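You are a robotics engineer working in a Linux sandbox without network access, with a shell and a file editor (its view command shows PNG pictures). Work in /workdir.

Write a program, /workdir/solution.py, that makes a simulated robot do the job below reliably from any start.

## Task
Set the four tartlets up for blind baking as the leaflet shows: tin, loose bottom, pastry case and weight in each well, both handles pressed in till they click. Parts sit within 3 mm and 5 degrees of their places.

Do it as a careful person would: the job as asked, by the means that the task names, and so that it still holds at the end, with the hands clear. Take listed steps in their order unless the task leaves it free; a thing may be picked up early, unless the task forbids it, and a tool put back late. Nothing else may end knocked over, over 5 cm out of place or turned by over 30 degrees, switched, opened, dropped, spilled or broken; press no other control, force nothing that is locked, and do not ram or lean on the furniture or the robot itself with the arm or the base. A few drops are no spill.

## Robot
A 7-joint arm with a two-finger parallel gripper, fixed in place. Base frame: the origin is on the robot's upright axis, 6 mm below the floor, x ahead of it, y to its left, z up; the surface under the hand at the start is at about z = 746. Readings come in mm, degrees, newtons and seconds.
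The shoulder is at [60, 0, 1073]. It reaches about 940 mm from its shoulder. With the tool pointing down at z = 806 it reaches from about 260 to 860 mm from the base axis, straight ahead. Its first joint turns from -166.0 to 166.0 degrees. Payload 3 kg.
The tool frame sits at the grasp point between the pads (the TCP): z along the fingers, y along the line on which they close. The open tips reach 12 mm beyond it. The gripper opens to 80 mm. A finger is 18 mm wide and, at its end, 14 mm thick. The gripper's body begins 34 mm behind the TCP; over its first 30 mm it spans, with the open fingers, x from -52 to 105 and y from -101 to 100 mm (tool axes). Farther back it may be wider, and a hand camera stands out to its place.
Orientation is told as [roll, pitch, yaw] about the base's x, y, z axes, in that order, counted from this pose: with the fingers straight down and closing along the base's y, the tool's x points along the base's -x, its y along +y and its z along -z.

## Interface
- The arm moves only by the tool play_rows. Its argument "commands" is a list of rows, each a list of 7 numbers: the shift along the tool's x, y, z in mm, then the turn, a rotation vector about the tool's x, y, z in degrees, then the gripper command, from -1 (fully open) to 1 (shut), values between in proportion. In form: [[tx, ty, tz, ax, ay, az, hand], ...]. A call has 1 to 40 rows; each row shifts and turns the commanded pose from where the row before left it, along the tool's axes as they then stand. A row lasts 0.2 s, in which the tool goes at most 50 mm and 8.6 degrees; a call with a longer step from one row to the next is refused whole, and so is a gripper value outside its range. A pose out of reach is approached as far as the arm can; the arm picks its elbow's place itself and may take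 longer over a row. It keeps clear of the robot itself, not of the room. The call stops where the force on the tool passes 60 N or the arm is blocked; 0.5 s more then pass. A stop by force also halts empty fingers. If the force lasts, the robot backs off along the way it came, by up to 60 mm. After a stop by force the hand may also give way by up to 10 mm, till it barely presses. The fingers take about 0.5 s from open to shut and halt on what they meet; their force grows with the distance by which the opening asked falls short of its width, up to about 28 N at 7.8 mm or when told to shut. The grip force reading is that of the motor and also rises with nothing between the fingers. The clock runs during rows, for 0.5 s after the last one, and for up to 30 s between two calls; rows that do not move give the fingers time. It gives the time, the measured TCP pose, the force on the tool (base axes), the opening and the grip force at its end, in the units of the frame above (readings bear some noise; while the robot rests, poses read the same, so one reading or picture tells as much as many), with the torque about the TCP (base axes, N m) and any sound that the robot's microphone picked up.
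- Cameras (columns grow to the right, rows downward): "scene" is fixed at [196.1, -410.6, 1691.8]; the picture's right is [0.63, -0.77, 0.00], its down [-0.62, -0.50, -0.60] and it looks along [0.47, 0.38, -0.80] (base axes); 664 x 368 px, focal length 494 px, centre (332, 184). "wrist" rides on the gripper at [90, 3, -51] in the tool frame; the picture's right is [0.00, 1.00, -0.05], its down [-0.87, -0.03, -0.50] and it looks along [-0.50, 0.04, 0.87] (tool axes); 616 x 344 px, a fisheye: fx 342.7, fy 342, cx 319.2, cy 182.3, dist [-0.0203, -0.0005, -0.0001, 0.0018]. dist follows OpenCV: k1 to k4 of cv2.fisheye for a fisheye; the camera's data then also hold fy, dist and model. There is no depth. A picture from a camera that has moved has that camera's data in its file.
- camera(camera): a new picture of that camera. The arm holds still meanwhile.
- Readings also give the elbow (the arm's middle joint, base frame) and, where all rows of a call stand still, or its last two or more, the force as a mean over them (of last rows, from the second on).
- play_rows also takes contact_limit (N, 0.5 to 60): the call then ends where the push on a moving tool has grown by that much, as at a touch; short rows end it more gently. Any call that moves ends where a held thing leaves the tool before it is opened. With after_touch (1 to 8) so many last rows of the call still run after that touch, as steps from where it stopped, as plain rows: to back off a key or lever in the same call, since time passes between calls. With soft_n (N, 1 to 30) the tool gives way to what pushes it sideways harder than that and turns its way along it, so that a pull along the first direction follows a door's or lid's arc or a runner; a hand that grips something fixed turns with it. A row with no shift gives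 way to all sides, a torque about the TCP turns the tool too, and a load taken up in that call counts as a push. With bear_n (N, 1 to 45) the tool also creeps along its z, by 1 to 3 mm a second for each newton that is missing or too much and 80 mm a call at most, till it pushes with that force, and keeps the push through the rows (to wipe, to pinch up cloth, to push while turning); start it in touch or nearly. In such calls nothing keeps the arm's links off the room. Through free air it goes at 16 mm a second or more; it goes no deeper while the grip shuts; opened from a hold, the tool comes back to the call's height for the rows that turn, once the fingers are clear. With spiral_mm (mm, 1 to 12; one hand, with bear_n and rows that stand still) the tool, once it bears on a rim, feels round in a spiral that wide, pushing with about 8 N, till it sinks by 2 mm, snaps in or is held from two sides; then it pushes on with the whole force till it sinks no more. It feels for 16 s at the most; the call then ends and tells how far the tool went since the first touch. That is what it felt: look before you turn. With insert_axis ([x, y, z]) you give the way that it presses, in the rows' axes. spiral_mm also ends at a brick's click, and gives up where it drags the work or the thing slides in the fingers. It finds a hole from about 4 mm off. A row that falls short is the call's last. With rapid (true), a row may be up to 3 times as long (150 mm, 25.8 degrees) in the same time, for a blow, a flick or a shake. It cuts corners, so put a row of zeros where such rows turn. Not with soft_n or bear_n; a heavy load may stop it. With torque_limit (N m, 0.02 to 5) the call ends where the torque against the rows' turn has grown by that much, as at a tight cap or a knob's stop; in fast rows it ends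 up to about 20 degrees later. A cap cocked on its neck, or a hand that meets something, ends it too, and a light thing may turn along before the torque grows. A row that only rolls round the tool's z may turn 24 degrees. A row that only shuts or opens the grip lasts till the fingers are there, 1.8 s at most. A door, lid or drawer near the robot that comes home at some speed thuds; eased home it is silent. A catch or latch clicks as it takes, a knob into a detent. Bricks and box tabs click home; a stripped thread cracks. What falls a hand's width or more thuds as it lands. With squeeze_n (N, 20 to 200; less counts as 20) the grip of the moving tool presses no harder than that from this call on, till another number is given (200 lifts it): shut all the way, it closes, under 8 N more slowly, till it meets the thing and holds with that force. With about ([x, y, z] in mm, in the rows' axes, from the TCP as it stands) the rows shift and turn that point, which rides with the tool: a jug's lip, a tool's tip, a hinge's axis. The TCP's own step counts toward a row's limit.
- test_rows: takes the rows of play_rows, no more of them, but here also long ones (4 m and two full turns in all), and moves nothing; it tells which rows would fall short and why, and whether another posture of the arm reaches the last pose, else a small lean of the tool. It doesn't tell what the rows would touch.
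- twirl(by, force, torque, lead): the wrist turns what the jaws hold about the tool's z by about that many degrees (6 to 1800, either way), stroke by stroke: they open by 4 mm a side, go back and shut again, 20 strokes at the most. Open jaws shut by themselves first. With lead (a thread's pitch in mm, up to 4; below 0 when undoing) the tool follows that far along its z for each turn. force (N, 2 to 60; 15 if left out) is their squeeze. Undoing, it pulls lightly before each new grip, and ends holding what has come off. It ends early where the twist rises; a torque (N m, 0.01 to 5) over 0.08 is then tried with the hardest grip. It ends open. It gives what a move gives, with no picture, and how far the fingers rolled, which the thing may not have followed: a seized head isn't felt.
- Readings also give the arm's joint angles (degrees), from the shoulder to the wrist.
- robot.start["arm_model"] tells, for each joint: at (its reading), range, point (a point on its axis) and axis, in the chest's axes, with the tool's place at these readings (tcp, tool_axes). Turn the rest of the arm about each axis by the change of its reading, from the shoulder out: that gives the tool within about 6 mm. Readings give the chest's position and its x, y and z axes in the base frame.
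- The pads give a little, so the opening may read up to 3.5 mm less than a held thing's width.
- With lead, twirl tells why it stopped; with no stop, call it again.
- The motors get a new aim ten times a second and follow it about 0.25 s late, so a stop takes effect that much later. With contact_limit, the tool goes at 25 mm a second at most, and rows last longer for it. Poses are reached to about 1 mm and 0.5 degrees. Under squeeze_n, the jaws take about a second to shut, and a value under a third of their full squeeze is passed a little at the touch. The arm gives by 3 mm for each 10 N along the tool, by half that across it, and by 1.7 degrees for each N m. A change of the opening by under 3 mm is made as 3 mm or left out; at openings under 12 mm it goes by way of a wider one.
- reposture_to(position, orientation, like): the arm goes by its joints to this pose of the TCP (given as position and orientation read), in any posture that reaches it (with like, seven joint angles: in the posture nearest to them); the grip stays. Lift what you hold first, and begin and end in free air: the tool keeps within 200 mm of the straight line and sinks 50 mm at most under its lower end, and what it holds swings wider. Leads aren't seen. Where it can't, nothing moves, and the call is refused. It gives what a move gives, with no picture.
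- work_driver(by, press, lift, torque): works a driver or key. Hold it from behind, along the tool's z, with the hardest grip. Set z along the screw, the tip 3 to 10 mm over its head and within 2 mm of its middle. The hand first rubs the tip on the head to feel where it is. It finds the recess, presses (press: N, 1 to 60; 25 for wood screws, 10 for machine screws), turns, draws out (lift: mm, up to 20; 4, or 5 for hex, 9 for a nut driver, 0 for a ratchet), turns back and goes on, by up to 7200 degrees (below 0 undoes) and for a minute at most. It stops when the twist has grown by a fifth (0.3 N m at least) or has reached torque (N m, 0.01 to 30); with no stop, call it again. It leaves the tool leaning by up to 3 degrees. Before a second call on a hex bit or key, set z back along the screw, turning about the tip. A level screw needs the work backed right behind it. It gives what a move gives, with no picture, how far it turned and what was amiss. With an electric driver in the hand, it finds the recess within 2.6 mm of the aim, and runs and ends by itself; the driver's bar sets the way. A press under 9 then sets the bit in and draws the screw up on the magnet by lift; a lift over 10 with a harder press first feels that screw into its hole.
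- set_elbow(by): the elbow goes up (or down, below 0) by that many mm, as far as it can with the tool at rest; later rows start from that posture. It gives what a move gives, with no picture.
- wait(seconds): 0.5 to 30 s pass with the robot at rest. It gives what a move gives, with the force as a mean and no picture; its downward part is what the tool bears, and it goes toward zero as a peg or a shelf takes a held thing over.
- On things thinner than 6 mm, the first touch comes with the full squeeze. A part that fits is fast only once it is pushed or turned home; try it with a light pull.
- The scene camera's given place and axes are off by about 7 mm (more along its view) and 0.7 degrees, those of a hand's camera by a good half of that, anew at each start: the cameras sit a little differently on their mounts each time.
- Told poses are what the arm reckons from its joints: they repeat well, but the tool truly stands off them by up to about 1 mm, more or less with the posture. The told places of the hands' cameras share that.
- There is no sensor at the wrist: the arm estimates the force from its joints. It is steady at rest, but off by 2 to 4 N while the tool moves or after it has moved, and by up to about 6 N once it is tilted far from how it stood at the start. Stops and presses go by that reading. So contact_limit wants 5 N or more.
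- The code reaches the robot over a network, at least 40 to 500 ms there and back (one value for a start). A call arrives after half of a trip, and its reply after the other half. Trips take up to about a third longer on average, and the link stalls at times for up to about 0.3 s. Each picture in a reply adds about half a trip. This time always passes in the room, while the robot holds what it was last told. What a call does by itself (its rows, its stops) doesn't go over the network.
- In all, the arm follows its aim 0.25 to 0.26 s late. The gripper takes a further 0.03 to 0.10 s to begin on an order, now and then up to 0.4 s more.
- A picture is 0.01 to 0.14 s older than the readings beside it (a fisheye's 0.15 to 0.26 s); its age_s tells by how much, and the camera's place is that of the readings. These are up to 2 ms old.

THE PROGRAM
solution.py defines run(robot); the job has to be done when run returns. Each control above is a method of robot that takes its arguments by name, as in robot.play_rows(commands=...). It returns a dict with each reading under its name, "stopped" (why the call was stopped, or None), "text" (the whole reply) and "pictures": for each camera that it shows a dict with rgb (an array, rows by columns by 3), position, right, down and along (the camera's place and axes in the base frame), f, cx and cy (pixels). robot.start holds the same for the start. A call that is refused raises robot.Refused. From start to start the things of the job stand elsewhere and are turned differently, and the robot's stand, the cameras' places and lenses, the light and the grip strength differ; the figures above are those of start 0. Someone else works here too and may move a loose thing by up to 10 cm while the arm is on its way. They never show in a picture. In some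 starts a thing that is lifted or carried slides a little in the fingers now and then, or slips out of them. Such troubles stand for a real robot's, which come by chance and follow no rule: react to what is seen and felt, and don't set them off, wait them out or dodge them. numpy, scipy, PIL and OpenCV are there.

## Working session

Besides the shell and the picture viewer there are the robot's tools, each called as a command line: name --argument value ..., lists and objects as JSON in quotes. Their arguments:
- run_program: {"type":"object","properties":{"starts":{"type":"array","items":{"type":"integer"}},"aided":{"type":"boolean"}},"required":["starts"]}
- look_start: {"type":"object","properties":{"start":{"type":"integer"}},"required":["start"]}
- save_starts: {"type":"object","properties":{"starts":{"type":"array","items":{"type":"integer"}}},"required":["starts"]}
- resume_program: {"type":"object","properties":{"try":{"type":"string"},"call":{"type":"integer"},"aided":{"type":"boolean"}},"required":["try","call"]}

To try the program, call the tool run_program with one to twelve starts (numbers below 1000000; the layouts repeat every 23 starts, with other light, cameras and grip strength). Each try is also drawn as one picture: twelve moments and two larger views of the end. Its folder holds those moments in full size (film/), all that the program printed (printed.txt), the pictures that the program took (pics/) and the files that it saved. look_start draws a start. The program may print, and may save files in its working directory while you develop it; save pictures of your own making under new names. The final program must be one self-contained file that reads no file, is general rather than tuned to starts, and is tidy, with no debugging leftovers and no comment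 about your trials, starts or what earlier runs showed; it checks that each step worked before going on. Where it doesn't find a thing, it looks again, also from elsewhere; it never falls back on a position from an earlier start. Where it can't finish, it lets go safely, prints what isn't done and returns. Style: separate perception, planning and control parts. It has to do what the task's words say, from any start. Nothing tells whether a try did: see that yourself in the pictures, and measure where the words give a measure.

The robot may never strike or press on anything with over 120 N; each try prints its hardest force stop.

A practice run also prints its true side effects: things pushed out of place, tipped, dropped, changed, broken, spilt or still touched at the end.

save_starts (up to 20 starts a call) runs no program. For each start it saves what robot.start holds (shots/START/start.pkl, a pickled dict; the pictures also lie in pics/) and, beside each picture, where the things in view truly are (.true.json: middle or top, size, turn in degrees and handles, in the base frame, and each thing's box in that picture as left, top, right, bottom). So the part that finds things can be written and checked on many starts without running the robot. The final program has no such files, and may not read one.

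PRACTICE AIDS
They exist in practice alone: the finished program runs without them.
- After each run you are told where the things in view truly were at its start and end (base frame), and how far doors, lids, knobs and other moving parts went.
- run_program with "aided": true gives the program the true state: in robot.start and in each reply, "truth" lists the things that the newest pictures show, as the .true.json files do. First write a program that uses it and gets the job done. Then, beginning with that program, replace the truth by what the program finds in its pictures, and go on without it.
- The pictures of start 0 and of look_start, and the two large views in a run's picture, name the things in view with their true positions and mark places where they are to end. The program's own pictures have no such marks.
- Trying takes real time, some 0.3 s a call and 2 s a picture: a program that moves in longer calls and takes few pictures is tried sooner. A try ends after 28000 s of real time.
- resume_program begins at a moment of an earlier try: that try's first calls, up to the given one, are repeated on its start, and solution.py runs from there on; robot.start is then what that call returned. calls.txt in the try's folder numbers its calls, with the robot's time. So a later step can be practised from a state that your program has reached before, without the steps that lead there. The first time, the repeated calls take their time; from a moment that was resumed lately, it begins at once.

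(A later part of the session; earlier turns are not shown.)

```bash
cd /workdir; cat src/a_head.py src/b_shapes.py src/c_models.py
```

```text
"""Sets four tartlets up for blind baking and presses the tray's two handles in.

The parts: geometry (poses and shapes), perception (pictures to poses), planning (grasps and paths
that are in reach and clear), control (the arm's moves) and the job (steps, checks and retries).
Lengths are in mm, angles in degrees, poses are 4 x 4 matrices in the base frame.
"""
import collections
import functools
import itertools
from typing import NamedTuple

import cv2
import numpy as np
from scipy import ndimage
from scipy.spatial.transform import Rotation


# ======================================================================================================
# Geometry
# ======================================================================================================

X, Y, Z = np.eye(3)
FINGERS_DOWN = np.diag([-1.0, 1.0, -1.0])


def turn(vector):
    """The rotation matrix of a rotation vector in degrees."""
    return cv2.Rodrigues(np.radians(np.asarray(vector, float)))[0]


def turn_vector(matrix):
    return Rotation.from_matrix(matrix).as_rotvec(degrees=True)


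def pose_of(place=(0, 0, 0), axes=np.eye(3)):
    pose = np.eye(4)
    pose[:3, :3], pose[:3, 3] = axes, place
    return pose


def turned(vector):
    return pose_of(axes=turn(vector))


def inverse(pose):
    return pose_of(-pose[:3, :3].T @ pose[:3, 3], pose[:3, :3].T)


def apply(pose, points):
    return np.asarray(points, float) @ pose[:3, :3].T + pose[:3, 3]


def shifted(pose, by):
    return pose_of(pose[:3, 3] + by, pose[:3, :3])


def unit(vectors):
    return vectors / (np.linalg.norm(vectors, axis=-1, keepdims=True) + 1e-12)


def heading(vector):
    return np.degrees(np.arctan2(vector[1], vector[0]))


def angle_between(a, b):
    return np.degrees(np.arccos(np.clip(unit(a) @ unit(b), -1, 1)))


def wrapped(angle, period=360.0):
    return (angle + period / 2) % period - period / 2


def gap_between(a, b):
    """The distance and the angle between two poses."""
    cosine = (np.trace(a[:3, :3].T @ b[:3, :3]) - 1) / 2
    return np.linalg.norm(a[:3, 3] - b[:3, 3]), np.degrees(np.arccos(np.clip(cosine, -1, 1)))


def poses_between(a, b, step, angle):
    """Evenly spaced poses after a, up to and including b."""
    distance, rotation = gap_between(a, b)
    count = int(max(1, np.ceil(distance / step), np.ceil(rotation / angle)))
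    vector = turn_vector(a[:3, :3].T @ b[:3, :3])
    return [pose_of(a[:3, 3] + s * (b[:3, 3] - a[:3, 3]), a[:3, :3] @ turn(s * vector))
            for s in np.arange(1, count + 1) / count]


class Convex:
    """The smallest body round some points that is bounded by planes with the given normals."""

    def __init__(self, points, normals, margin):
        self.normals = unit(np.unique(np.round(np.vstack([normals, Z, -Z]), 2), axis=0))
        self.offsets = (points @ self.normals.T).max(0) + margin

    def span(self, points, rays):
        """How far along each ray it enters the body and leaves it."""
        slope = rays @ self.normals.T
        reach = (self.offsets - points @ self.normals.T) / np.where(slope == 0, 1e-9, slope)
        return np.where(slope < 0, reach, 0).max(1), np.where(slope >= 0, reach, 1e9).min(1)


class Solid:
    """A convex body, with or without a cavity, given as a stack of rounded rectangles.

    A ring is (z, half length, half width, corner radius). The outside is listed upwards, the cavity
    downwards.
    """

    def __init__(self, outside, cavity=(), frame=np.eye(4), spacing=2.5):
        rings = np.array(list(outside) + list(cavity), float)
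        _, half_x, half_y, corner = rings[np.argmax(rings[:, 1])]
        core, bearing = [], []
        for quarter, (start, end) in enumerate(itertools.pairwise([(1, -1), (1, 1), (-1, 1), (-1, -1), (1, -1)])):
            straight = int(np.ceil(2 * ((half_x if quarter % 2 else half_y) - corner) / spacing))
            curved = int(max(4, corner * np.pi / 2 / spacing))
            core += [np.add(start, np.subtract(end, start) * (k + 0.5) / straight) for k in range(straight)]
            core += [end] * curved
            bearing += [quarter] * straight + [quarter + (k + 0.5) / curved for k in range(curved)]
        bearing = np.array(bearing) * np.pi / 2
        outward = np.stack([np.cos(bearing), np.sin(bearing)], -1)
        flat = np.array(core) * (rings[:, None, 1:3] - rings[:, None, 3:]) + outward * rings[:, None, 3:]
        points = np.dstack([flat, np.repeat(rings[:, :1], len(bearing), 1)])
        tangents = np.stack([-outward[:, 1], outward[:, 0], 0 * bearing], -1)
        caps = np.tile(Z, (1, len(bearing), 1))
        normals = np.vstack([-caps, unit(np.cross(tangents, np.diff(points, axis=0))), caps])
        count = len(outside)
        self.frame, self.spacing = frame, spacing
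        self.points, self.normals = points, normals
        self.tangents = np.broadcast_to(tangents, points.shape)
        self.sharp = (normals[1:] * normals[:-1]).sum(-1) < 0.72
        self.body = Convex(np.vstack(points[:count]), np.vstack(normals[1:count]), -0.3)
        self.hollow = Convex(np.vstack(points[count:]), -np.vstack(normals[count + 1:]), 0.3) if cavity else None
        self.cloud = apply(frame, np.vstack([points[-1]] + [
            np.vstack(np.linspace(low, high, int(np.linalg.norm(high[0] - low[0]) / 5) + 1, endpoint=False))
            for low, high in itertools.pairwise(points)]))
        self.middle = (self.cloud.min(0) + self.cloud.max(0)) / 2
        self.radius = np.linalg.norm(self.cloud - self.middle, axis=1).max()

    def edges(self, eye):
        """Points and directions of the creases and outlines that face the eye, and which are outlines."""
        sight = unit(apply(inverse(self.frame), eye) - self.points)
        before, after = (self.normals[:-1] * sight).sum(-1), (self.normals[1:] * sight).sum(-1)
        outline = (before > 0) != (after > 0)
        chosen = outline | (self.sharp & (before > 0))
        points, tangents, outlines = [self.points[chosen]], [self.tangents[chosen]], [outline[chosen]]
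        facing, next_facing = after[:-1], np.roll(after[:-1], -1, 1)
        for band, k in zip(*np.nonzero((facing > 0) != (next_facing > 0))):
            share = facing[band, k] / (facing[band, k] - next_facing[band, k])
            ends = self.points[band:band + 2]
            low, high = (1 - share) * ends[:, k] + share * ends[:, (k + 1) % facing.shape[1]]
            count = int(round(np.linalg.norm(high - low) / self.spacing))
            points.append(low + np.outer(np.arange(count) + 0.5, high - low) / max(count, 1))
            tangents.append(np.tile(unit(high - low), (count, 1)))
            outlines.append(np.ones(count, bool))
        return apply(self.frame, np.vstack(points)), np.vstack(tangents) @ self.frame[:3, :3].T, np.hstack(outlines)

    def hides(self, points, eye):
        """Which of the points lie behind this body, as seen from the eye."""
        rays = unit(eye - points)
        near = np.linalg.norm(np.cross(self.middle - points, rays), axis=1) < self.radius
        points, rays = apply(inverse(self.frame), points[near]), rays[near] @ self.frame[:3, :3]
        enter, leave = self.body.span(points, rays)
        depth = leave - enter
        if self.hollow:
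            hollow_enter, hollow_leave = self.hollow.span(points, rays)
            depth -= np.maximum(0, np.minimum(leave, hollow_leave) - np.maximum(enter, hollow_enter))
        near[near] = depth > 0.1
        return near


class Shape:
    """A rigid thing made of solids."""

    def __init__(self, *solids):
        self.solids = solids
        self.cloud = np.vstack([solid.cloud for solid in solids])
        self.middle = (self.cloud.min(0) + self.cloud.max(0)) / 2
        self.radius = np.linalg.norm(self.cloud - self.middle, axis=1).max()

    def hides(self, pose, points, eye):
        back = inverse(pose)
        return np.any([solid.hides(apply(back, points), apply(back, eye)) for solid in self.solids], 0)

    def edges(self, pose, eye):
        """The visible edges of the thing at a pose: points, directions and which are outlines."""
        found = [solid.edges(apply(inverse(pose), eye)) for solid in self.solids]
        points, tangents, outlines = (np.concatenate(column) for column in zip(*found))
        points, tangents = apply(pose, points), tangents @ pose[:3, :3].T
        seen = ~self.hides(pose, points, eye)
        return points[seen], tangents[seen], outlines[seen]


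def rings(profile, corner=1.0):
    """Rings from (z, half width) pairs; corner is the corners' radius as a share of the half width."""
    return [(z, half, half, corner * half) for z, half in profile]


def block(low, high, spacing=5.0):
    half_x, half_y, _ = np.subtract(high, low) / 2
    frame = pose_of([low[0] + half_x, low[1] + half_y, 0])
    return Solid([(z, half_x, half_y, 0.1) for z in (low[2], high[2])], frame=frame, spacing=spacing)


# ======================================================================================================
# The things of the job and the hand
# ======================================================================================================
# Places are given in the tray's frame: its origin is the middle of the tray's top, x points to the leaflet.

BOARD_TOP, TABLE_TOP = -6.5, -18.5
BOARD_LOW, BOARD_HIGH = np.array([-193.0, -396.0]), np.array([122.0, 396.0])
TABLE_LOW, TABLE_HIGH = np.array([-455.0, -600.0]), np.array([270.0, 600.0])
PLATE_HALF = np.array([80.7, 113.4])
WELLS = [(39, 39), (39, -39), (-39, 39), (-39, -39)]
HANDLE_SIDES, LEG_SPACING = (100, -100), (35, -35)
SOCKET_HEIGHT, PEDESTAL_HEIGHT = 12.2, 12.0
STANDS = [(x, y) for x in (-98, -168) for y in (-350, 350)]
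LEAFLET_FOOT, LEAFLET_LEAN, LEAFLET_HALF, LEAFLET_TOP = 133.0, 0.573, 212.0, 255.0
CORNERS = {"round": 1.0, "square": 0.56}


class Kind:
    """A sort of part. It looks the same after a turn by period (0: any); seat is its foot's height in the tray."""

    def __init__(self, family, form, shape, period, seat):
        self.family, self.form, self.shape, self.period, self.seat = family, form, shape, period, seat
        self.name = f"{form} {family}".strip()

    def turns(self, step):
        """The turns about its axis that leave it looking the same."""
        return [turned([0, 0, angle]) for angle in range(0, 360, self.period or step)]


class Thing:
    """A part where it was seen. Support is the share of its edges that the pictures bear out."""

    def __init__(self, kind, pose, support=0.0):
        self.kind, self.pose, self.support = kind, pose, support

    @property
    def middle(self):
        return apply(self.pose, self.kind.shape.middle)

    @property
    def cloud(self):
        return apply(self.pose, self.kind.shape.cloud)

    def error(self, goal):
        """How far it is from a goal, in mm and degrees, with its symmetry taken into account."""
        relative = inverse(goal) @ self.pose
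        twist = abs(wrapped(heading(relative[:3, 0]), self.kind.period)) if self.kind.period else 0.0
        distance = np.linalg.norm(self.middle - apply(goal, self.kind.shape.middle))
        return distance, max(twist, angle_between(relative[:3, 2], Z))


def make_kinds():
    kinds = []
    for form, corner in CORNERS.items():
        period = 90 if form == "square" else 0
        tin = Solid(rings([(0, 23), (18.7, 29)], corner),
                    rings([(18.7, 26.6), (1.9, 21.2), (1.9, 15.6), (0, 15.6)], corner))
        bottom = Solid(rings([(0, 20.5), (1.5, 20.5)], corner))
        case = Solid(rings([(0, 20.7), (20.2, 26)], corner), rings([(20.2, 24), (2.7, 18)], corner))
        weight = [Solid(rings([(0, 17.1), (12.3, 20)], corner)), Solid(rings([(12.3, 5.7), (21, 5.7)])),
                  Solid(rings([(21, 5.7), (27, 8.4), (33.5, 8.4), (35.5, 7)]))]
        kinds += [Kind("tin", form, Shape(tin), period, 0.3), Kind("bottom", form, Shape(bottom), period, 2.3),
                  Kind("case", form, Shape(case), period, 3.8), Kind("weight", form, Shape(*weight), period, 6.5)]
    ends = [(41, 7, 8, 3.3), (43, 6.2, 7.2, 2.5), (43.8, 4.2, 5.2, 0.5)]
    bar = Solid([(-x, *ring) for x, *ring in ends[::-1]] + ends, frame=pose_of([0, 0, 49], turn([0, 90, 0])))
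    legs = [Solid(rings([(0, 2.2), (1.5, 3), (42, 3)]), frame=pose_of([x, 0, 0])) for x in LEG_SPACING]
    return kinds + [Kind("handle", "", Shape(bar, *legs), 180, 0.5)]


def make_well(form, place):
    return Solid(rings([(0, 30.8), (4.8, 28.2)], CORNERS[form]), rings([(4.8, 27.9), (0, 24.2)], CORNERS[form]),
                 pose_of([*place, 0]))


def make_tray(forms):
    sockets = [Solid(rings([(0, 7.6), (SOCKET_HEIGHT, 7.6)]), rings([(SOCKET_HEIGHT, 5.4), (10.6, 4.5)]),
                     pose_of([x, y, 0]), 1.5) for x in LEG_SPACING for y in HANDLE_SIDES]
    return Shape(block([*-PLATE_HALF, -1], [*PLATE_HALF, 0]), *sockets, *map(make_well, forms, WELLS))


def finger_boxes(opening):
    """The fingers as boxes (low corner, high corner) in the tool's frame. They thicken towards the hand."""
    inner = opening / 2
    steps = [(2, 12, 9, 15), (-8, 2, 9, 18), (-18, -8, 10, 22), (-34, -18, 11, 27)]
    return np.array([np.sort([(-half, side * inner, start), (half, side * (inner + thickness), end)], 0)
                     for start, end, half, thickness in steps for side in (-1, 1)])


KINDS = make_kinds()
HAND_BOXES = np.array([[(-21, -101, -55), (21, 101, -34)], [(-32, -101, -112), (32, 101, -55)],
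                       [(-52, -19, -72), (-20, 19, -34)], [(74, -20, -85), (118, 20, -37)],
                       [(20, -16, -110), (100, 16, -64)]], float)
```

```bash
cd /workdir; cat src/d_vision.py src/e_finder.py
```

```text
# ======================================================================================================
# Perception
# ======================================================================================================

class View:
    """A picture of the wrist camera. Mount corrects the camera's told pose; all views share it."""

    def __init__(self, picture, tool, opening, mount):
        axes = np.array([picture["right"], picture["down"], picture["along"]], float).T
        self.told = pose_of(picture["position"], Rotation.from_matrix(axes).as_matrix())
        self.tool, self.opening, self.mount = tool, opening, mount
        self.focal = np.array([picture["f"], picture["fy"]])
        self.centre = np.array([picture["cx"], picture["cy"]])
        self.distortion = [*picture["dist"][::-1], 1.0]
        self.colours = cv2.GaussianBlur(np.float32(picture["rgb"]), (0, 0), 0.7)
        self.edges, self.brightness = edge_field(self.colours), np.median(self.colours)
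        self.free = self.clear_of_fingers()

    def clear_of_fingers(self):
        free = np.ones(self.colours.shape[:2], np.uint8)
        for box in finger_boxes(self.opening):
            corners = apply(self.tool, list(itertools.product(*box.T)))
            cv2.fillConvexPoly(free, cv2.convexHull(np.int32(self.project(corners))), 0)
        return cv2.erode(free, np.ones((9, 9), np.uint8), borderValue=0)

    @property
    def pose(self):
        return self.told @ self.mount

    @property
    def eye(self):
        return self.pose[:3, 3]

    def project(self, points):
        local = apply(inverse(self.pose), points)
        sideways = np.hypot(local[..., :1], local[..., 1:2]) + 1e-9
        angle = np.minimum(np.arctan2(sideways, local[..., 2:]), 1.35)
        return local[..., :2] * (angle * np.polyval(self.distortion, angle ** 2) / sideways) * self.focal + self.centre

    @staticmethod
    def sample(image, pixels, method=cv2.INTER_LINEAR):
        grid = np.float32(pixels).reshape(-1, pixels.shape[-2], 2) if pixels.size else np.zeros((1, 1, 2), np.float32)
        values = cv2.remap(image, grid, None, method).reshape(-1, *image.shape[2:])
        return values[:pixels.size // 2].reshape(pixels.shape[:-1] + image.shape[2:])

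    def shows(self, points, hiding=()):
        """Which points are in the picture, and behind neither the fingers nor the hiding things."""
        seen = self.sample(self.free, self.project(points), cv2.INTER_NEAREST) > 0
        for thing in hiding:
            seen &= ~thing.kind.shape.hides(thing.pose, points, self.eye)
        return seen

    def edge_steps(self, pixels, normals, reach):
        """The strongest edges across short lines: how many pixels along they lie, and how clear they are (0 to 1)."""
        steps = np.arange(-np.ceil(reach) - 1, np.ceil(reach) + 1.1, 0.5)
        field = self.sample(self.edges, pixels[:, None] + normals[:, None] * steps[:, None], cv2.INTER_CUBIC)
        across, down = normals.T[:, :, None]
        profile = field[..., 0] * (across ** 2 - down ** 2) + field[..., 1] * 2 * across * down
        before, here, after = profile[:, :-2], profile[:, 1:-1], profile[:, 2:]
        peaks = np.where((here > before) & (here >= after) & (here > 0), here, 0)
        places = steps[1:-1] + 0.25 * np.clip((after - before) / (np.abs(2 * here - before - after) + 1e-9), -1, 1)
        best = np.argsort(-peaks, 1)[:, :4]
        return np.take_along_axis(places, best, 1), clearness(np.take_along_axis(peaks, best, 1))


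def edge_field(colours):
    """Each pixel's gradient, relative to the brightness round it, as a vector at twice its angle."""
    across, down = (cv2.Scharr(colours, -1, *order) / 32 for order in ((1, 0), (0, 1)))
    field = np.dstack([(across ** 2 - down ** 2).mean(-1), (2 * across * down).mean(-1)])
    brightness = cv2.GaussianBlur(colours.mean(-1), (0, 0), 6) + 15
    return field / (brightness * np.sqrt(np.linalg.norm(field, axis=-1) + 1e-9))[..., None]


def clear_edges(colours):
    field = edge_field(colours)
    return unit(field) * clearness(np.linalg.norm(field, axis=-1, keepdims=True) / 1.5)


def clearness(gradient):
    """From 0 for wood grain and noise to 1 for the edge of a thing."""
    return gradient ** 2 / (gradient ** 2 + 0.045 ** 2)


class EdgeMatches:
    """The edges of a shape at a pose, each with the picture edges that lie within reach (mm) of it."""

    def __init__(self, shape, pose, views, reach, hiding=()):
        columns = []
        for view in views:
            points, tangents, outlines = shape.edges(pose, view.eye)
            seen = view.shows(points, hiding)
            points, sight = points[seen], points[seen] - view.eye
            normals = unit(np.cross(tangents[seen], sight))
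            pixels = view.project(points)
            step = (view.project(points + 0.1 * normals) - pixels) / 0.1
            scale = np.linalg.norm(step, axis=1)
            offsets, weights = view.edge_steps(pixels, unit(step), 1 + reach * scale.max(initial=0))
            levers = -np.hstack([normals @ view.pose[:3, :3], np.radians(np.cross(sight, normals)) @ view.pose[:3, :3]])
            columns.append((points, normals, outlines[seen], offsets / scale[:, None], weights,
                            np.hypot(0.55 / scale, 0.45), levers))
        (self.points, self.normals, self.outlines, self.offsets, self.weights, self.noise,
         self.camera_levers) = map(np.concatenate, zip(*columns))
        self.reach = reach

    def levers(self, frame):
        """How far each edge moves for each mm and degree that the shape moves along and about a frame's axes."""
        normals = self.normals @ frame[:3, :3]
        return np.hstack([normals, np.radians(np.cross(apply(inverse(frame), self.points), normals))])

    def solve(self, levers, spread, moved):
        """The move that lays the edges onto the pictures' edges, and the support that they then have."""
        move, stiffness = np.zeros(len(spread)), 8 / np.square(spread)
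        for slack in self.reach * np.array([0.6, 0.5, 0.4, 0.3, 0.2, 0.12, 0.06, 0, 0]):
            variance = self.noise ** 2 + slack ** 2
            pull = self.weights * np.exp(-0.5 * (self.offsets - (levers @ move)[:, None]) ** 2 / variance[:, None])
            total = pull.sum(1) + 1e-9
            weighted = levers.T * total / (total + 0.3) / variance
            move = np.linalg.solve(weighted @ levers + np.diag(stiffness),
                                   weighted @ ((pull * self.offsets).sum(1) / total) - stiffness * moved)
        shares = np.where(self.outlines, 1.0, 0.5)
        return move, shares @ pull.max(1) / (shares.sum() + 3)


def small_move(move):
    return pose_of(move[:3], turn(move[3:6]))


def fit_pose(shape, pose, views, spread, reaches=(5, 2), hiding=(), frame=None):
    """Fits a shape's edges to the pictures; gives the pose and its support.

    Spread tells how far the pose may be off, along and about the frame's axes (the shape's own, unless given).
    Six more numbers tell the same of the camera's mount, which is then fitted too.
    """
    frame = pose @ pose_of(shape.middle) if frame is None else frame
    moved, support = np.zeros(len(spread)), 0.0
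    for reach in reaches:
        matches = EdgeMatches(shape, pose, views, reach, hiding)
        levers = np.hstack([matches.levers(frame), matches.camera_levers])[:, :len(spread)]
        move, support = matches.solve(levers, spread, moved)
        change = frame @ small_move(move) @ inverse(frame)
        pose, frame, moved = change @ pose, change @ frame, moved + move
        if len(spread) > 6:
            views[0].mount[:] = views[0].mount @ small_move(move[6:])
    return pose, support


class Plane:
    """A grid of points on a level plane, onto which pictures are laid to be seen from straight above."""

    def __init__(self, frame, low, high, height, cell):
        x, y = np.meshgrid(np.arange(low[0], high[0], cell), np.arange(low[1], high[1], cell))
        self.local, self.cell = np.dstack([x, y, np.full(x.shape, height)]), cell
        self.points = apply(frame, self.local)

    def colours(self, view):
        """The picture on the plane, and a weight that is 0 where it isn't seen and grows with the view's steepness."""
        pixels = view.project(self.points)
        steepness = np.maximum(unit(view.eye - self.points)[..., 2], 0) ** 4
        return view.sample(view.colours, pixels), view.sample(view.free, pixels, cv2.INTER_NEAREST) * steepness

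    def mean(self, views, measure):
        """The mean over the views of what measure makes of their colours."""
        total, weights = 0, 0.03
        for view in views:
            colours, weight = self.colours(view)
            total, weights = total + np.atleast_3d(measure(colours)) * weight[..., None], weights + weight[..., None]
        return np.float32(total / weights)

    def match(self, field, points, tangents, blur):
        """How well an outline fits the edge field, for each place of its origin."""
        half = int(np.abs(points[:, :2]).max() / self.cell + 3 * blur / self.cell) + 2
        kernel = np.zeros((2 * half + 1, 2 * half + 1, 2), np.float32)
        columns, rows = np.int32(np.round(points[:, :2] / self.cell)).T + half
        along, across = tangents[:, :2].T
        np.add.at(kernel, (rows, columns), np.stack([across ** 2 - along ** 2, -2 * along * across], -1) / len(points))
        kernel = cv2.GaussianBlur(kernel, (0, 0), blur / self.cell)
        return sum(cv2.filter2D(field[..., k], -1, kernel[..., k], borderType=cv2.BORDER_CONSTANT) for k in (0, 1))

    def peaks(self, scores, least, apart):
        """The places (row, column) that score best in their surroundings, the best first."""
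        found = np.argwhere((scores == ndimage.maximum_filter(scores, int(2 * apart / self.cell))) & (scores > least))
        return sorted(map(tuple, found), key=lambda place: -scores[place])


class Tray:
    """The tray's pose and the forms of its wells."""

    LEVEL = [10, 10, 10, 0.02, 0.02, 5]
    MOUNT = [4, 4, 6, 0.6, 0.6, 0.6]

    def __init__(self, pose, forms, support):
        self.pose, self.forms, self.support, self.shape = pose, forms, support, make_tray(forms)

    @classmethod
    def find(cls, views, rough_height):
        plane = Plane(np.eye(4), (300, -560), (1000, 560), rough_height, 2.0)
        field, plain = plane.mean(views, clear_edges), make_tray(["round"] * len(WELLS))
        guesses = []
        for angle in range(-90, 90, 4):
            points, tangents, _ = plain.edges(turned([0, 0, angle]), 1e4 * Z)
            scores = plane.match(field, points, tangents, 3.0)
            best = np.unravel_index(scores.argmax(), scores.shape)
            guesses.append((scores[best], pose_of(plane.points[best], turn([0, 0, angle]))))
        pose = max(guesses, key=lambda guess: guess[0])[1]
        pose, _ = max((fit_pose(plain, shifted(pose, lift * Z), views, cls.LEVEL, (10, 6, 3)) for lift in (-12, 0, 12)),
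                      key=lambda result: result[1])
        forms = [max(CORNERS, key=lambda form: fit_pose(Shape(make_well(form, place)), pose, views, [0.5] * 6, [2])[1])
                 for place in WELLS]
        pose, support = fit_pose(make_tray(forms), pose, views, cls.LEVEL)
        return cls(pose, forms, support)

    def calibrate(self, views):
        """Fits the camera's mount together with the tray's pose; the views have to come from several sides."""
        self.pose, self.support = fit_pose(self.shape, self.pose, views, self.LEVEL + self.MOUNT, (12, 8, 5, 3, 2, 1.5))


def ground_height(points, margin=0):
    """The height of the table, the board or the tray under points of the tray's frame."""
    flat = points[..., :2]
    on_board = ((flat > BOARD_LOW - margin) & (flat < BOARD_HIGH + margin)).all(-1)
    return np.where((np.abs(flat) < PLATE_HALF + margin).all(-1), 0.0, np.where(on_board, BOARD_TOP, TABLE_TOP))


def resting_pose(shape, axes, place, lift=0.0):
    """The pose in the tray's frame of a shape that has its middle over a place and just touches the ground."""
    pose = pose_of([*place[:2], 0] - axes @ shape.middle, axes)
    cloud = apply(pose, shape.cloud)
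    return shifted(pose, ((ground_height(cloud) - cloud[:, 2]).max() + lift) * Z)


class Finder:
    """Finds parts by their edges, and tells their sorts apart by their looks and shapes."""

    # Bounds on redness and yellowness (against the tray's grey), brightness and the edges within a part's face.
    LOOKS = {"tin": [(-1, 0.3), (-1, 0.22), (0, 0.8), (0, 1)],
             "bottom": [(-1, 0.3), (-1, 0.16), (0.7, 9), (0, 0.12)],
             "case": [(-1, 0.5), (0.22, 9), (0.5, 9), (0, 1)],
             "weight": [(-1, 0.3), (-1, 0.18), (0.85, 9), (0.08, 1)],
             "handle": [(0.5, 9), (-9, 9), (0, 9), (0, 1)]}
    USUAL_SUPPORT = {"tin": 0.52, "bottom": 0.8, "case": 0.52, "weight": 0.58, "handle": 0.58}
    LEAST_SUPPORT = 0.55

    def __init__(self, tray, views):
        self.tray = tray
        points = apply(tray.pose, [(x, y, 0) for x in range(-70, 71, 10) for y in range(-90, 91, 10)])
        grey = np.median(np.vstack([view.sample(view.colours, view.project(points[view.shows(points)]))
                                    for view in views]), 0)
        self.grey = grey / grey.mean()

    @staticmethod
    def best_views(views, point, count):
        """The views that show a point from nearest and steepest."""
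        ring = point + 20 * np.array([X, Y, -X, -Y])
        views = [view for view in views if view.shows(ring).sum() >= 3]
        return sorted(views, key=lambda view: np.square(view.eye - point).sum() / (view.eye - point)[2])[:count]

    def looks(self, thing, views, hiding=()):
        body, found = thing.kind.shape.solids[0], []
        samples = [apply(thing.pose, np.vstack([body.middle + s * (body.cloud[::step] - body.middle) for s in shares]))
                   for shares, step in (([0.85], 2), ([0.2, 0.4, 0.6], 3))]
        for view in views:
            wide, inner = (view.project(points[view.shows(points, hiding)]) for points in samples)
            if min(len(wide), len(inner)) > 10:
                red, green, blue = np.median(view.sample(view.colours, wide), 0) / self.grey + 1
                found.append([np.log(red / green), np.log(green / blue), (red + green + blue) / 3 / view.brightness,
                              clearness(np.linalg.norm(view.sample(view.edges, inner), axis=1)).mean()])
        return np.median(found, 0) if found else np.full(4, np.nan)

    def looks_right(self, thing, views, hiding=()):
        return all(low <= value <= high
                   for value, (low, high) in zip(self.looks(thing, views, hiding), self.LOOKS[thing.kind.family]))

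    def spots(self, views, low, high):
        """Places where a ring of edges or a red bar lies, in the tray's frame, with the bar's heading."""
        plane = Plane(self.tray.pose, low, high, 2.0, 2.0)
        open_ground = (plane.local[..., 0] < LEAFLET_FOOT) | (np.abs(plane.local[..., 1]) > LEAFLET_HALF + 10)
        field = plane.mean(views, clear_edges)
        outward = np.array([turn([0, 0, angle]) @ X for angle in range(0, 360, 4)])
        scores = open_ground * np.max([plane.match(field, radius * outward, np.cross(Z, outward), 3.5)
                                       for radius in (20, 25)], 0)
        found = [(plane.local[place], None) for place in plane.peaks(scores, 0.15, 20)]
        redness = plane.mean(views, lambda colours: np.log((colours[..., 0] + 1) / (colours[..., 1] + 1)))[..., 0]
        blobs, count = ndimage.label(open_ground & (redness > 0.55 + np.log(self.grey[0] / self.grey[1])))
        for points in (plane.local[blobs == label] for label in range(1, count + 1)):
            if 300 < len(points) * plane.cell ** 2 < 4000:
                found.append((points.mean(0), heading(np.linalg.eigh(np.cov(points[:, :2].T))[1][:, 1])))
        return found

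    @staticmethod
    def guesses(kind, place, bar_heading, any_way):
        """Ways in which a part may lie at a spot, as (pose, whether it is level, a bonus for being likely)."""
        if kind.family == "handle":
            for roll, slide in itertools.product(range(0, 360, 45 if any_way else 90), (-4, 0, 4)):
                axes = turn([0, 0, bar_heading]) @ turn([roll, 0, 0])
                offset = kind.shape.middle - kind.shape.solids[0].middle + slide * X
                for level in {False, roll % 90 == 0}:
                    yield resting_pose(kind.shape, axes, place + axes @ offset), level, 0.06 * level
            return
        inward = np.clip(place[:2], BOARD_LOW + 25, BOARD_HIGH - 25) - place[:2]
        tilts = [(0 * X, True, 0.06)] + [(25 * unit(np.cross([*inward, 0], Z)), False, 0)] * bool(inward.any())
        if any_way:
            tilts += [(0 * X, False, 0), (180 * X, True, -0.06)]
            tilts += [(tilt * turn([0, 0, angle]) @ X, False, -tilt / 1000)
                      for tilt in (30, 70, 110, 150) for angle in range(0, 360, 45)]
        for (tilt, level, bonus), angle in itertools.product(tilts, range(0, kind.period or 1, 30)):
            if kind.family != "bottom" or np.linalg.norm(tilt) < 90:
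                for lift in (0, PEDESTAL_HEIGHT) if kind.family == "bottom" and level else (0,):
                    yield resting_pose(kind.shape, turn(tilt) @ turn([0, 0, angle]), place, lift), level, bonus

    def identify(self, spot, views, kinds, any_way):
        """The part that explains a spot best, or None."""
        place, bar_heading = spot
        views = self.best_views(views, apply(self.tray.pose, place), 4)
        tries = []
        for kind in (kind for kind in kinds if views and (kind.family == "handle") == (bar_heading is not None)):
            for pose, level, bonus in self.guesses(kind, place, bar_heading, any_way):
                spread = self.spread(pose, level)
                thing = self.fit(Thing(kind, self.tray.pose @ pose), views[:3], spread, (8, 4))
                if self.looks_right(thing, views):
                    tries.append((thing, spread, bonus))
        tries = [(self.fit(thing, views, spread, (4, 3, 2)), bonus)
                 for thing, spread, bonus in sorted(tries, key=lambda entry: -entry[0].support - entry[2])[:5]]
        tries = [(thing.support + bonus, thing) for thing, bonus in tries
                 if thing.support > self.LEAST_SUPPORT and self.looks_right(thing, views) and self.depth(thing) < 5]
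        return max(tries, key=lambda entry: entry[0])[1] if tries else None

    def fit(self, thing, views, spread, reaches, **options):
        pose, support = fit_pose(thing.kind.shape, thing.pose, views, spread, reaches, **options)
        return Thing(thing.kind, pose, support / self.USUAL_SUPPORT[thing.kind.family])

    def refit(self, thing, views, others):
        """A part as new views show it near its last pose, or None if it isn't there."""
        hiding = [other for other in others if np.linalg.norm(other.middle - thing.middle) < 90]
        level = np.abs(thing.pose[2, :3]).max() > np.cos(np.radians(3))
        fits = [self.fit(thing, views, self.spread(thing.pose, stays_level), (4, 2, 1.5), hiding=hiding)
                for stays_level in (level, False)]
        best = fits[int(fits[1].support > fits[0].support + 0.1)]
        return best if best.support > self.LEAST_SUPPORT and self.looks_right(best, views, hiding) else None

    def in_hand(self, thing, view):
        """A held part as a view shows it, or None. It may have slid or turned between the pads."""
        starts = [view.tool @ small_move(move) @ inverse(view.tool) @ thing.pose for move in np.vstack(
            [np.zeros(6)] + [sign * np.diag([5, 0, 5, 0, 15, 20])[[0, 2, 4, 5]] for sign in (1, -1)])]
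        fits = [self.fit(Thing(thing.kind, pose), [view], [3, 0.5, 3, 3, 10, 10], (4, 2, 1), frame=view.tool)
                for pose in starts]
        best = max(fits, key=lambda fit: fit.support + 0.08 * (fit is fits[0]))
        return best if best.support > 0.4 and self.looks_right(best, [view]) else None

    def depth(self, thing):
        """How deep a part would lie in the ground."""
        cloud = apply(inverse(self.tray.pose), thing.cloud)
        return np.percentile(ground_height(cloud) - cloud[:, 2], 95)

    def spread(self, pose, level):
        """How free a fit is along and about a part's own axes; a level part keeps its height and its tilt."""
        upright = np.abs(pose[2, :3]) > 0.9
        return [*np.where(upright, 0.5, 6), *np.where(upright, 20, 0.05)] if level else [6, 6, 6, 20, 20, 20]

    def find(self, views, kinds, low, high, known=(), any_way=False):
        """The parts of some kinds within a rectangle of the tray's frame, apart from those that are known."""
        found = []
        for spot in self.spots(views, low, high):
            point = apply(self.tray.pose, spot[0])
            taken = [thing.middle for thing in known if (thing.kind.family == "handle") == (spot[1] is not None)]
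            if all(np.linalg.norm((point - middle)[:2]) > 25 for middle in taken):
                found.append(self.identify(spot, views, kinds, any_way))
        kept = []
        for thing in sorted(filter(None, found), key=lambda thing: -thing.support):
            if all(np.linalg.norm(thing.middle - other.middle) > 25 for other in kept):
                kept.append(thing)
        return kept
```

```bash
cd /workdir; cat src/f_clutter.py src/g_arm.py src/h_room.py src/i_plan.py
```

```text
def find_clutter(tray, views, parts):
    """Points on whatever else stands on the table: the places that no view shows to be empty.

    A place is empty where plain table top is seen through it. Other backgrounds tell nothing. Glass and thin
    rods hardly show, so whatever has a foot is given a least height.
    """
    plane = Plane(tray.pose, TABLE_LOW + 15, TABLE_HIGH - 15, TABLE_TOP, 2.0)
    x, y = plane.local[..., 0], plane.local[..., 1]
    bare = (x < BOARD_LOW[0] - 20) | (np.abs(y) > BOARD_HIGH[1] + 20)
    grid = np.stack(np.meshgrid(x[0, ::7], y[::7, 0], TABLE_TOP + np.arange(15, 310, 14), indexing="ij"), -1)
    shown, empty = np.zeros(grid.shape[:3]), np.zeros(grid.shape[:3])
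    part_points = apply(inverse(tray.pose), np.vstack([part.cloud for part in parts] + [tray.pose[:3, 3]]))
    for view in views:
        eye = apply(inverse(tray.pose), view.eye)
        part_cells, cells = (((eye + (points - eye) * (TABLE_TOP - eye[2]) / np.minimum(points[..., 2:] - eye[2], -1)
                               - plane.local[0, 0])[..., :2] / plane.cell) for points in (part_points, grid))
        colours, weight = plane.colours(view)
        telling = np.uint8(bare & (weight > 0.03))
        for cell in np.int32(part_cells[::5]):
            cv2.circle(telling, cell, 8, 0, -1)
        strength = np.linalg.norm(edge_field(colours), axis=-1)
        grain = np.median(strength[weight >= min(0.03, weight.max())])
        edges = (strength > 0.012 + 2.5 * grain) * telling
        _, labels, stats, _ = cv2.connectedComponentsWithStats(edges)
        plain = (stats[labels, cv2.CC_STAT_AREA] < 20) | (edges == 0)
        covered = cv2.distanceTransform(np.uint8(plain), cv2.DIST_L2, 5) < 32
        covered = cv2.distanceTransform(np.uint8(covered), cv2.DIST_L2, 5) > 26
        shown += view.sample(telling, cells, cv2.INTER_NEAREST)
        empty += view.sample(telling * ~covered, cells, cv2.INTER_NEAREST)
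    filled = empty <= 0.25 * shown
    feet = (filled & (shown >= 2))[..., :3].all(-1)
    labels, _ = ndimage.label(feet)
    slender = np.bincount(labels.ravel())[labels] < 14
    filled |= grid[..., 2] < TABLE_TOP + np.where(slender, 215, 125)[..., None]
    filled[..., 0] = feet
    for level in range(1, filled.shape[2]):
        filled[..., level] &= ndimage.binary_dilation(filled[..., level - 1] & feet, np.ones((3, 3)))
    return apply(tray.pose, grid[filled & ~ndimage.binary_erosion(filled)])


# ======================================================================================================
# Planning
# ======================================================================================================

BLOCKED = 1000.0


def shortage(room, least, ample):
    """The cost of having only so much room: 0 where it is ample, 1 at the least, BLOCKED below that."""
    return BLOCKED + least - room if room < least else max(0.0, (ample - room) / (ample - least)) ** 2


class ArmModel:
    """Tells where the arm's links lie for a pose of the tool, with the elbow up."""

    def __init__(self, start):
        model = start["arm_model"]
        points, axes = np.array(model["point"]), np.array(model["axis"])
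        to_tool = model["tcp"] - points[5]
        self.shoulder = start["chest position"] + points[1]
        self.upper_arm, self.forearm = np.linalg.norm(points[[3, 4]] - points[[1, 3]], axis=1)
        self.hand_length, self.wrist_offset = to_tool @ axes[6], np.linalg.norm(np.cross(to_tool, axes[6]))
        self.crook = angle_between(points[4] - points[3], axes[4])
        self.roll_middle, self.roll_play = np.mean(model["range"][6]), np.ptp(model["range"][6]) / 2

    def posture(self, tool):
        """The links as (start, end, radius), and a cost that grows as the arm nears its limits."""
        along = tool[:3, 2]
        knuckle = tool[:3, 3] - self.hand_length * along
        forward = unit(knuckle - self.shoulder - 200 * Z)
        for _ in range(5):
            offset = unit(forward - (forward @ along) * along)
            wrist = knuckle - self.wrist_offset * offset
            span, line = np.linalg.norm(wrist - self.shoulder), unit(wrist - self.shoulder)
            hinge = unit(np.array([-line[1], line[0], 0]))
            cosine = (self.upper_arm ** 2 + span ** 2 - self.forearm ** 2) / (2 * self.upper_arm * span)
            elbow = self.shoulder + self.upper_arm * turn(-np.degrees(np.arccos(np.clip(cosine, -1, 1))) * hinge) @ line
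            forward = turn(self.crook * hinge) @ unit(wrist - elbow)
        roll = wrapped(heading([-offset @ tool[:3, 0], offset @ tool[:3, 1]]) - self.roll_middle)
        cost = (3 * shortage(self.upper_arm + self.forearm - span, 3, 20)
                + 3 * shortage(angle_between(forward, along), 12, 30) + shortage(self.roll_play - abs(roll), 8, 25))
        links = [(self.shoulder, elbow, 70), (elbow, wrist, 65), (wrist, knuckle, 70),
                 (knuckle + 90 * along, knuckle - 40 * along, 55)]
        return links, cost


def box_distance(points, boxes):
    """The least distance between points and boxes; it is below 0 where a point is inside one."""
    beyond = np.abs(points[:, None] - boxes.mean(1)) - np.ptp(boxes, axis=1) / 2
    deepest = beyond.max(-1).min(initial=999)
    return deepest if deepest < 0 else np.sqrt(np.square(np.maximum(beyond, 0)).sum(-1).min(initial=1e6))


def link_distance(points, links):
    least = 999
    for start, end, radius in links:
        share = np.clip((points - start) @ (end - start) / np.square(end - start).sum(), 0, 1)
        squares = np.square(points - start - np.outer(share, end - start)).sum(1)
        least = min(least, np.sqrt(squares.min(initial=1e6)) - radius)
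    return least


def box_points(boxes, count):
    """Points along those edges of boxes that run in y."""
    return np.array([point for low, high in boxes for point in itertools.product(
        (low[0], high[0]), np.linspace(low[1], high[1], count), (low[2], high[2]))])


class Room:
    """All that the robot has to keep clear of. It rates poses and paths by the room that they leave."""

    HAND_POINTS = box_points(HAND_BOXES, 15)
    PEG = Solid(rings([(BOARD_TOP, 10), (BOARD_TOP + PEDESTAL_HEIGHT, 10)])).cloud

    def __init__(self, arm_model, tray, clutter, pedestals, parts):
        self.arm_model, self.frame, self.clutter = arm_model, tray.pose, clutter
        fixed = [solid.cloud for solid in tray.shape.solids[1:]] + [self.PEG + [x, y, 0] for x, y in STANDS + pedestals]
        self.low = np.vstack([apply(tray.pose, np.vstack(fixed))] + [part.cloud for part in parts])
        leaflet = [(LEAFLET_FOOT + LEAFLET_LEAN * z, y, z) for z in np.linspace(TABLE_TOP, LEAFLET_TOP, 28)
                   for y in np.linspace(-LEAFLET_HALF, LEAFLET_HALF, 30)]
        sill = [(TABLE_HIGH[0], y, z) for y in range(-600, 601, 20) for z in (70, 100, 130)]
        self.high = apply(tray.pose, leaflet + sill)

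    def height_over_ground(self, points):
        local = apply(inverse(self.frame), points)
        return (local[:, 2] - ground_height(local, 2)).min()

    def tip_room(self, tool, boxes):
        """How far boxes in the tool's frame are from the nearest thing, and from the ground."""
        near = apply(inverse(tool), self.low[np.square(self.low - tool[:3, 3]).sum(1) < 120 ** 2])
        near = near[((near > boxes.min((0, 1)) - 20) & (near < boxes.max((0, 1)) + 20)).all(1)]
        return box_distance(near, boxes), self.height_over_ground(apply(tool, box_points(boxes, 2)))

    def cost(self, tool, opening, load=(), ample=5):
        """How tight a pose is. Load holds boxes round what is carried; ample is the room wanted for the fingers."""
        links, cost = self.arm_model.posture(tool)
        if cost >= BLOCKED:
            return cost
        tips, palm = np.array([*finger_boxes(opening), *load]), apply(tool, [0, 0, -50])
        low, high, clutter = (apply(inverse(tool), points[np.square(points - palm).sum(1) < reach ** 2])
                              for points, reach in ((self.low[::3], 145), (self.high, 165), (self.clutter, 200)))
        beside, under = self.tip_room(tool, tips)
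        hand_room = min(box_distance(low[low[:, 2] < -18], HAND_BOXES), link_distance(self.low[::20], links[2:]),
                        self.height_over_ground(apply(tool, self.HAND_POINTS)))
        leaflet_room, clutter_room = (min(box_distance(near, np.vstack([tips, HAND_BOXES])), link_distance(points, links))
                                      for near, points in ((high, self.high), (clutter, self.clutter)))
        return (cost + 4 * shortage(beside, 0, ample) + shortage(under, 0.5, ample / 2) + 3 * shortage(hand_room, 2, 15)
                + 4 * shortage(leaflet_room, 3, 30) + 40 * max(0.0, 1 - clutter_room / 60) ** 3)

    def path(self, start, end, opening, load=()):
        """The corners of the best way between two poses, and whether the hand turns the long way round; or None."""
        best, best_cost = None, BLOCKED
        middle = apply(inverse(self.frame), (start[:3, 3] + end[:3, 3]) / 2)
        ways = itertools.product((0, 20, 45, 90, 160, 260, 360), (None, -70), (False, True))
        for cost, lift, lane, long_way in sorted(((lift / 25 + 2 * bool(lane) + 8 * long_way, lift, lane, long_way)
                                                  for lift, lane, long_way in ways), key=lambda way: way[0]):
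            height = min(start[2, 3], end[2, 3]) + lift
            top_start, top_end = (shifted(pose, max(0, height - pose[2, 3]) * Z) for pose in (start, end))
            across = sweep(top_start, top_end, long_way)
            if lane:
                bows = np.sin(np.linspace(0, np.pi, len(across) + 1)[1:]) * (lane - middle[0])
                across = [shifted(pose, bow * self.frame[:3, 0]) for pose, bow in zip(across, bows)]
            poses = [*poses_between(start, top_start, 25, 8), top_start, *across, top_end,
                     *poses_between(top_end, end, 25, 8)]
            for pose in poses[1:-1]:
                if cost >= best_cost:
                    break
                cost += self.cost(pose, opening, load, 20) if gap_between(start, pose) > (1, 1) else 0
            if cost < best_cost:
                best, best_cost = poses, cost
        return best


def lean_and_twist(pose):
    """A tool's axes as a lean from the vertical (a rotation vector) after a turn about the vertical."""
    lean = unit(np.cross(-Z, pose[:3, 2])) * angle_between(-Z, pose[:3, 2])
    return lean, heading(-(turn(-lean) @ pose[:3, 0]))


def sweep(start, end, long_way=False):
    """Poses after start up to end, between which the tool's lean and twist change evenly."""
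    (lean, twist), (end_lean, end_twist) = lean_and_twist(start), lean_and_twist(end)
    spin = wrapped(end_twist - twist)
    spin -= long_way * np.copysign(360, spin)
    count = int(max(gap_between(start, end)[0] / 30, np.linalg.norm([*(end_lean - lean), spin]) / 7.5)) + 1
    return [pose_of(start[:3, 3] + s * (end[:3, 3] - start[:3, 3]),
                    turn(lean + s * (end_lean - lean)) @ turn((twist + s * spin) * Z) @ FINGERS_DOWN)
            for s in np.arange(1, count + 1) / count]


class Grip(NamedTuple):
    """A way to hold a part: the tool's pose in the part's frame, and the part's width there."""
    pose: np.ndarray
    width: float
    cost: float


class Plan(NamedTuple):
    """How to take a part (the tool's pose and opening) and where to put it."""
    cost: float
    width: float
    opening: float
    pick: np.ndarray
    goal: np.ndarray
    place: np.ndarray


@functools.cache
def grips_for(kind, final):
    """The ways to hold a part, the best first. For its final move a handle is held by a leg, to be stood up."""
    def grip(point, axes, depth, cost):
        """The pads meet the part at a point, so deep beyond the TCP."""
        pose = pose_of(point - depth * axes[:, 2], axes)
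        x, y, z = apply(inverse(pose), kind.shape.cloud).T
        return Grip(pose, 2 * np.abs(y[(np.abs(x) < 8) & (np.abs(y) < 40) & (z < 12)]).max(), cost)

    if kind.family == "handle":
        flat = np.array([Z, -X, -Y]).T
        grips = [grip([leg, 0, 27], turn(tilt * X) @ flat, 7.5, abs(tilt - 25) / 5 + 3 * (not final))
                 for leg in LEG_SPACING for tilt in (20, 25)]
        if not final:
            grips += [grip([leg, 0, 14], turn(tilt * X) @ flat @ turn(spin * Z), 7.5, 4)
                      for leg in LEG_SPACING for tilt in (-22, -35, -50) for spin in (0, 180)]
            grips += [grip([slide, 0, 49], turn(pitch * Z) @ flat @ turn(spin * Z), 6, (abs(slide) + abs(pitch)) / 10)
                      for slide in (0, -15, 15) for pitch in (0, -20, 20) for spin in (-90, 90)]
    else:
        height, depth = {"tin": (18.2, 4), "bottom": (0.75, 8), "case": (19.7, 6.5), "weight": (30, 2)}[kind.family]
        pitches = [*range(-50, 51, 10), *(() if final else (-155, -90, -70, 70, 90, 155))]
        skews = {0: 0, 45: 4, -20: 6, 20: 6} if kind.period and not final else {0: 0}
        grips = [grip(height * Z, turn(skew * Z) @ turn(pitch * Y) @ FINGERS_DOWN, depth, cost + abs(pitch / 10) ** 1.3)
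                 for pitch in pitches for skew, cost in skews.items()]
    return sorted(grips, key=lambda grip: grip.cost)


def release_opening(width):
    return width + (5 if width > 30 else 9)


class Planner:
    """Chooses grips, places to put things down and places to look from."""

    HOVER = 45.0

    def __init__(self, room):
        self.room = room

    @staticmethod
    def above(tool, height):
        """The tool drawn back upwards, square to the line on which the fingers close."""
        return shifted(tool, height * unit(Z - tool[2, 1] * tool[:3, 1]))

    def stance_cost(self, tool, opening, limit=BLOCKED):
        """The cost of coming down to a pose."""
        cost = (angle_between(tool[:3, 2], -Z) / 50) ** 2 + 4 * tool[2, 1] ** 2
        for height, share in ((0, 1), (12, 0.3), (self.HOVER, 0.3)):
            if cost < limit:
                step = self.room.cost(self.above(tool, height), opening)
                cost += step if step >= BLOCKED else share * step
        return cost

    def release_pose(self, kind, goal, held, width):
        """The tool's pose for letting go: the part is over its goal, as low as the fingers have room."""
        boxes = finger_boxes(release_opening(width))
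        for drop in np.arange(1.0, 30 if kind.family == "bottom" else 9, 1.5):
            tool = shifted(goal, drop * Z) @ held
            if min(*self.room.tip_room(tool, boxes), *self.room.tip_room(tool, finger_boxes(width - 3))) > 1.2:
                break
        return tool

    def picks(self, part, grip, start, limit):
        """The ways to take a part with a grip, as (cost, opening, the tool's pose)."""
        for symmetry, (spare, cost) in itertools.product(part.kind.turns(15), ((15, 0), (8, 1.5))):
            pick, opening = part.pose @ symmetry @ grip.pose, min(80.0, grip.width + spare)
            cost += grip.cost + gap_between(start, pick)[1] / 400
            if cost < limit:
                tips = apply(pick, box_points(np.vstack([finger_boxes(opening), finger_boxes(grip.width)]), 2))
                rise = np.clip(2.5 - self.room.height_over_ground(tips), 0, 3)
                pick = self.above(pick, rise)
                yield cost + rise + self.stance_cost(pick, opening, limit - cost), opening, pick

    def plan(self, part, goals, final, start):
        """The cheapest way to bring a part to one of the goals, given as (pose, cost); or None."""
        best, limit = None, BLOCKED
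        for grip in grips_for(part.kind, final):
            picks = list(self.picks(part, grip, start, limit))
            least = min((pick[0] for pick in picks), default=BLOCKED)
            for goal, cost in sorted(goals, key=lambda goal: goal[1]):
                if least + cost >= limit or (goal @ grip.pose)[2, 2] > -0.25:
                    continue
                place = self.release_pose(part.kind, goal, grip.pose, grip.width)
                cost += self.stance_cost(place, release_opening(grip.width), limit - least - cost)
                for pick_cost, opening, pick in picks:
                    total = pick_cost + cost + gap_between(pick, place)[1] / 200
                    if total < limit:
                        best, limit = Plan(total, grip.width, opening, pick, goal, place), total
        return best

    def parking_goals(self, kind):
        """Poses on a free patch of the board in front of the tray, from which a part is easily taken again."""
        def crowding(place):
            distances = np.linalg.norm((self.room.low - apply(self.room.frame, [*place, 0]))[:, :2], axis=1)
            return -min(distances.min(), 70) + abs(place[1]) / 20

        place = min(((-137, y) for y in range(-280, 281, 20)), key=crowding)
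        if kind.family == "handle":
            ways = [(turn(spin * Z) @ turn((90 + tilt) * X), abs(tilt) / 4) for spin in range(0, 360, 30) for tilt in (0, 25)]
        else:
            ways = [(turn(spin * Z) @ turn(tilt * Y), abs(tilt) / 4)
                    for spin in range(0, 360, 45) for tilt in (0, -15, 15, -30, 30, -90, 90)]
        return [(self.room.frame @ resting_pose(kind.shape, axes, place), cost) for axes, cost in ways]

    def viewpoint(self, camera, target, offset, start, opening, twists):
        """A pose at which the camera sees a target from about an offset (in the tray's axes); or None."""
        axes, options = self.room.frame[:3, :3], []
        inward = unit((self.room.arm_model.shoulder - target) * [1, 1, 0])
        for twist, back, up in itertools.product(twists, (0, -60, 50, 100, 180, 260), (0, 80, 200)):
            tool = aimed(camera, target + axes @ offset + back * inward + up * Z, target, heading(axes[:, 0]) + twist)
            cost = (abs(back) + up) / 40 + gap_between(start, tool)[1] / 100 + (angle_between(tool[:3, 2], -Z) / 50) ** 2
            options.append((cost + self.room.cost(tool, opening, ample=30), tool))
        cost, tool = min(options, key=lambda option: option[0])
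        return tool if cost < 40 else None


def aimed(camera, eye, target, twist=0):
    """The tool's pose that puts the camera (its pose in the tool's frame) at eye, with a target clear of the fingers."""
    axes = turn(twist * Z) @ FINGERS_DOWN
    sight, wanted = axes @ camera[:3, :3] @ [0, -0.08, 1], np.subtract(target, eye)
    axes = turn(unit(np.cross(sight, wanted)) * angle_between(sight, wanted)) @ axes
    return pose_of(eye - axes @ camera[:3, 3], axes)
```

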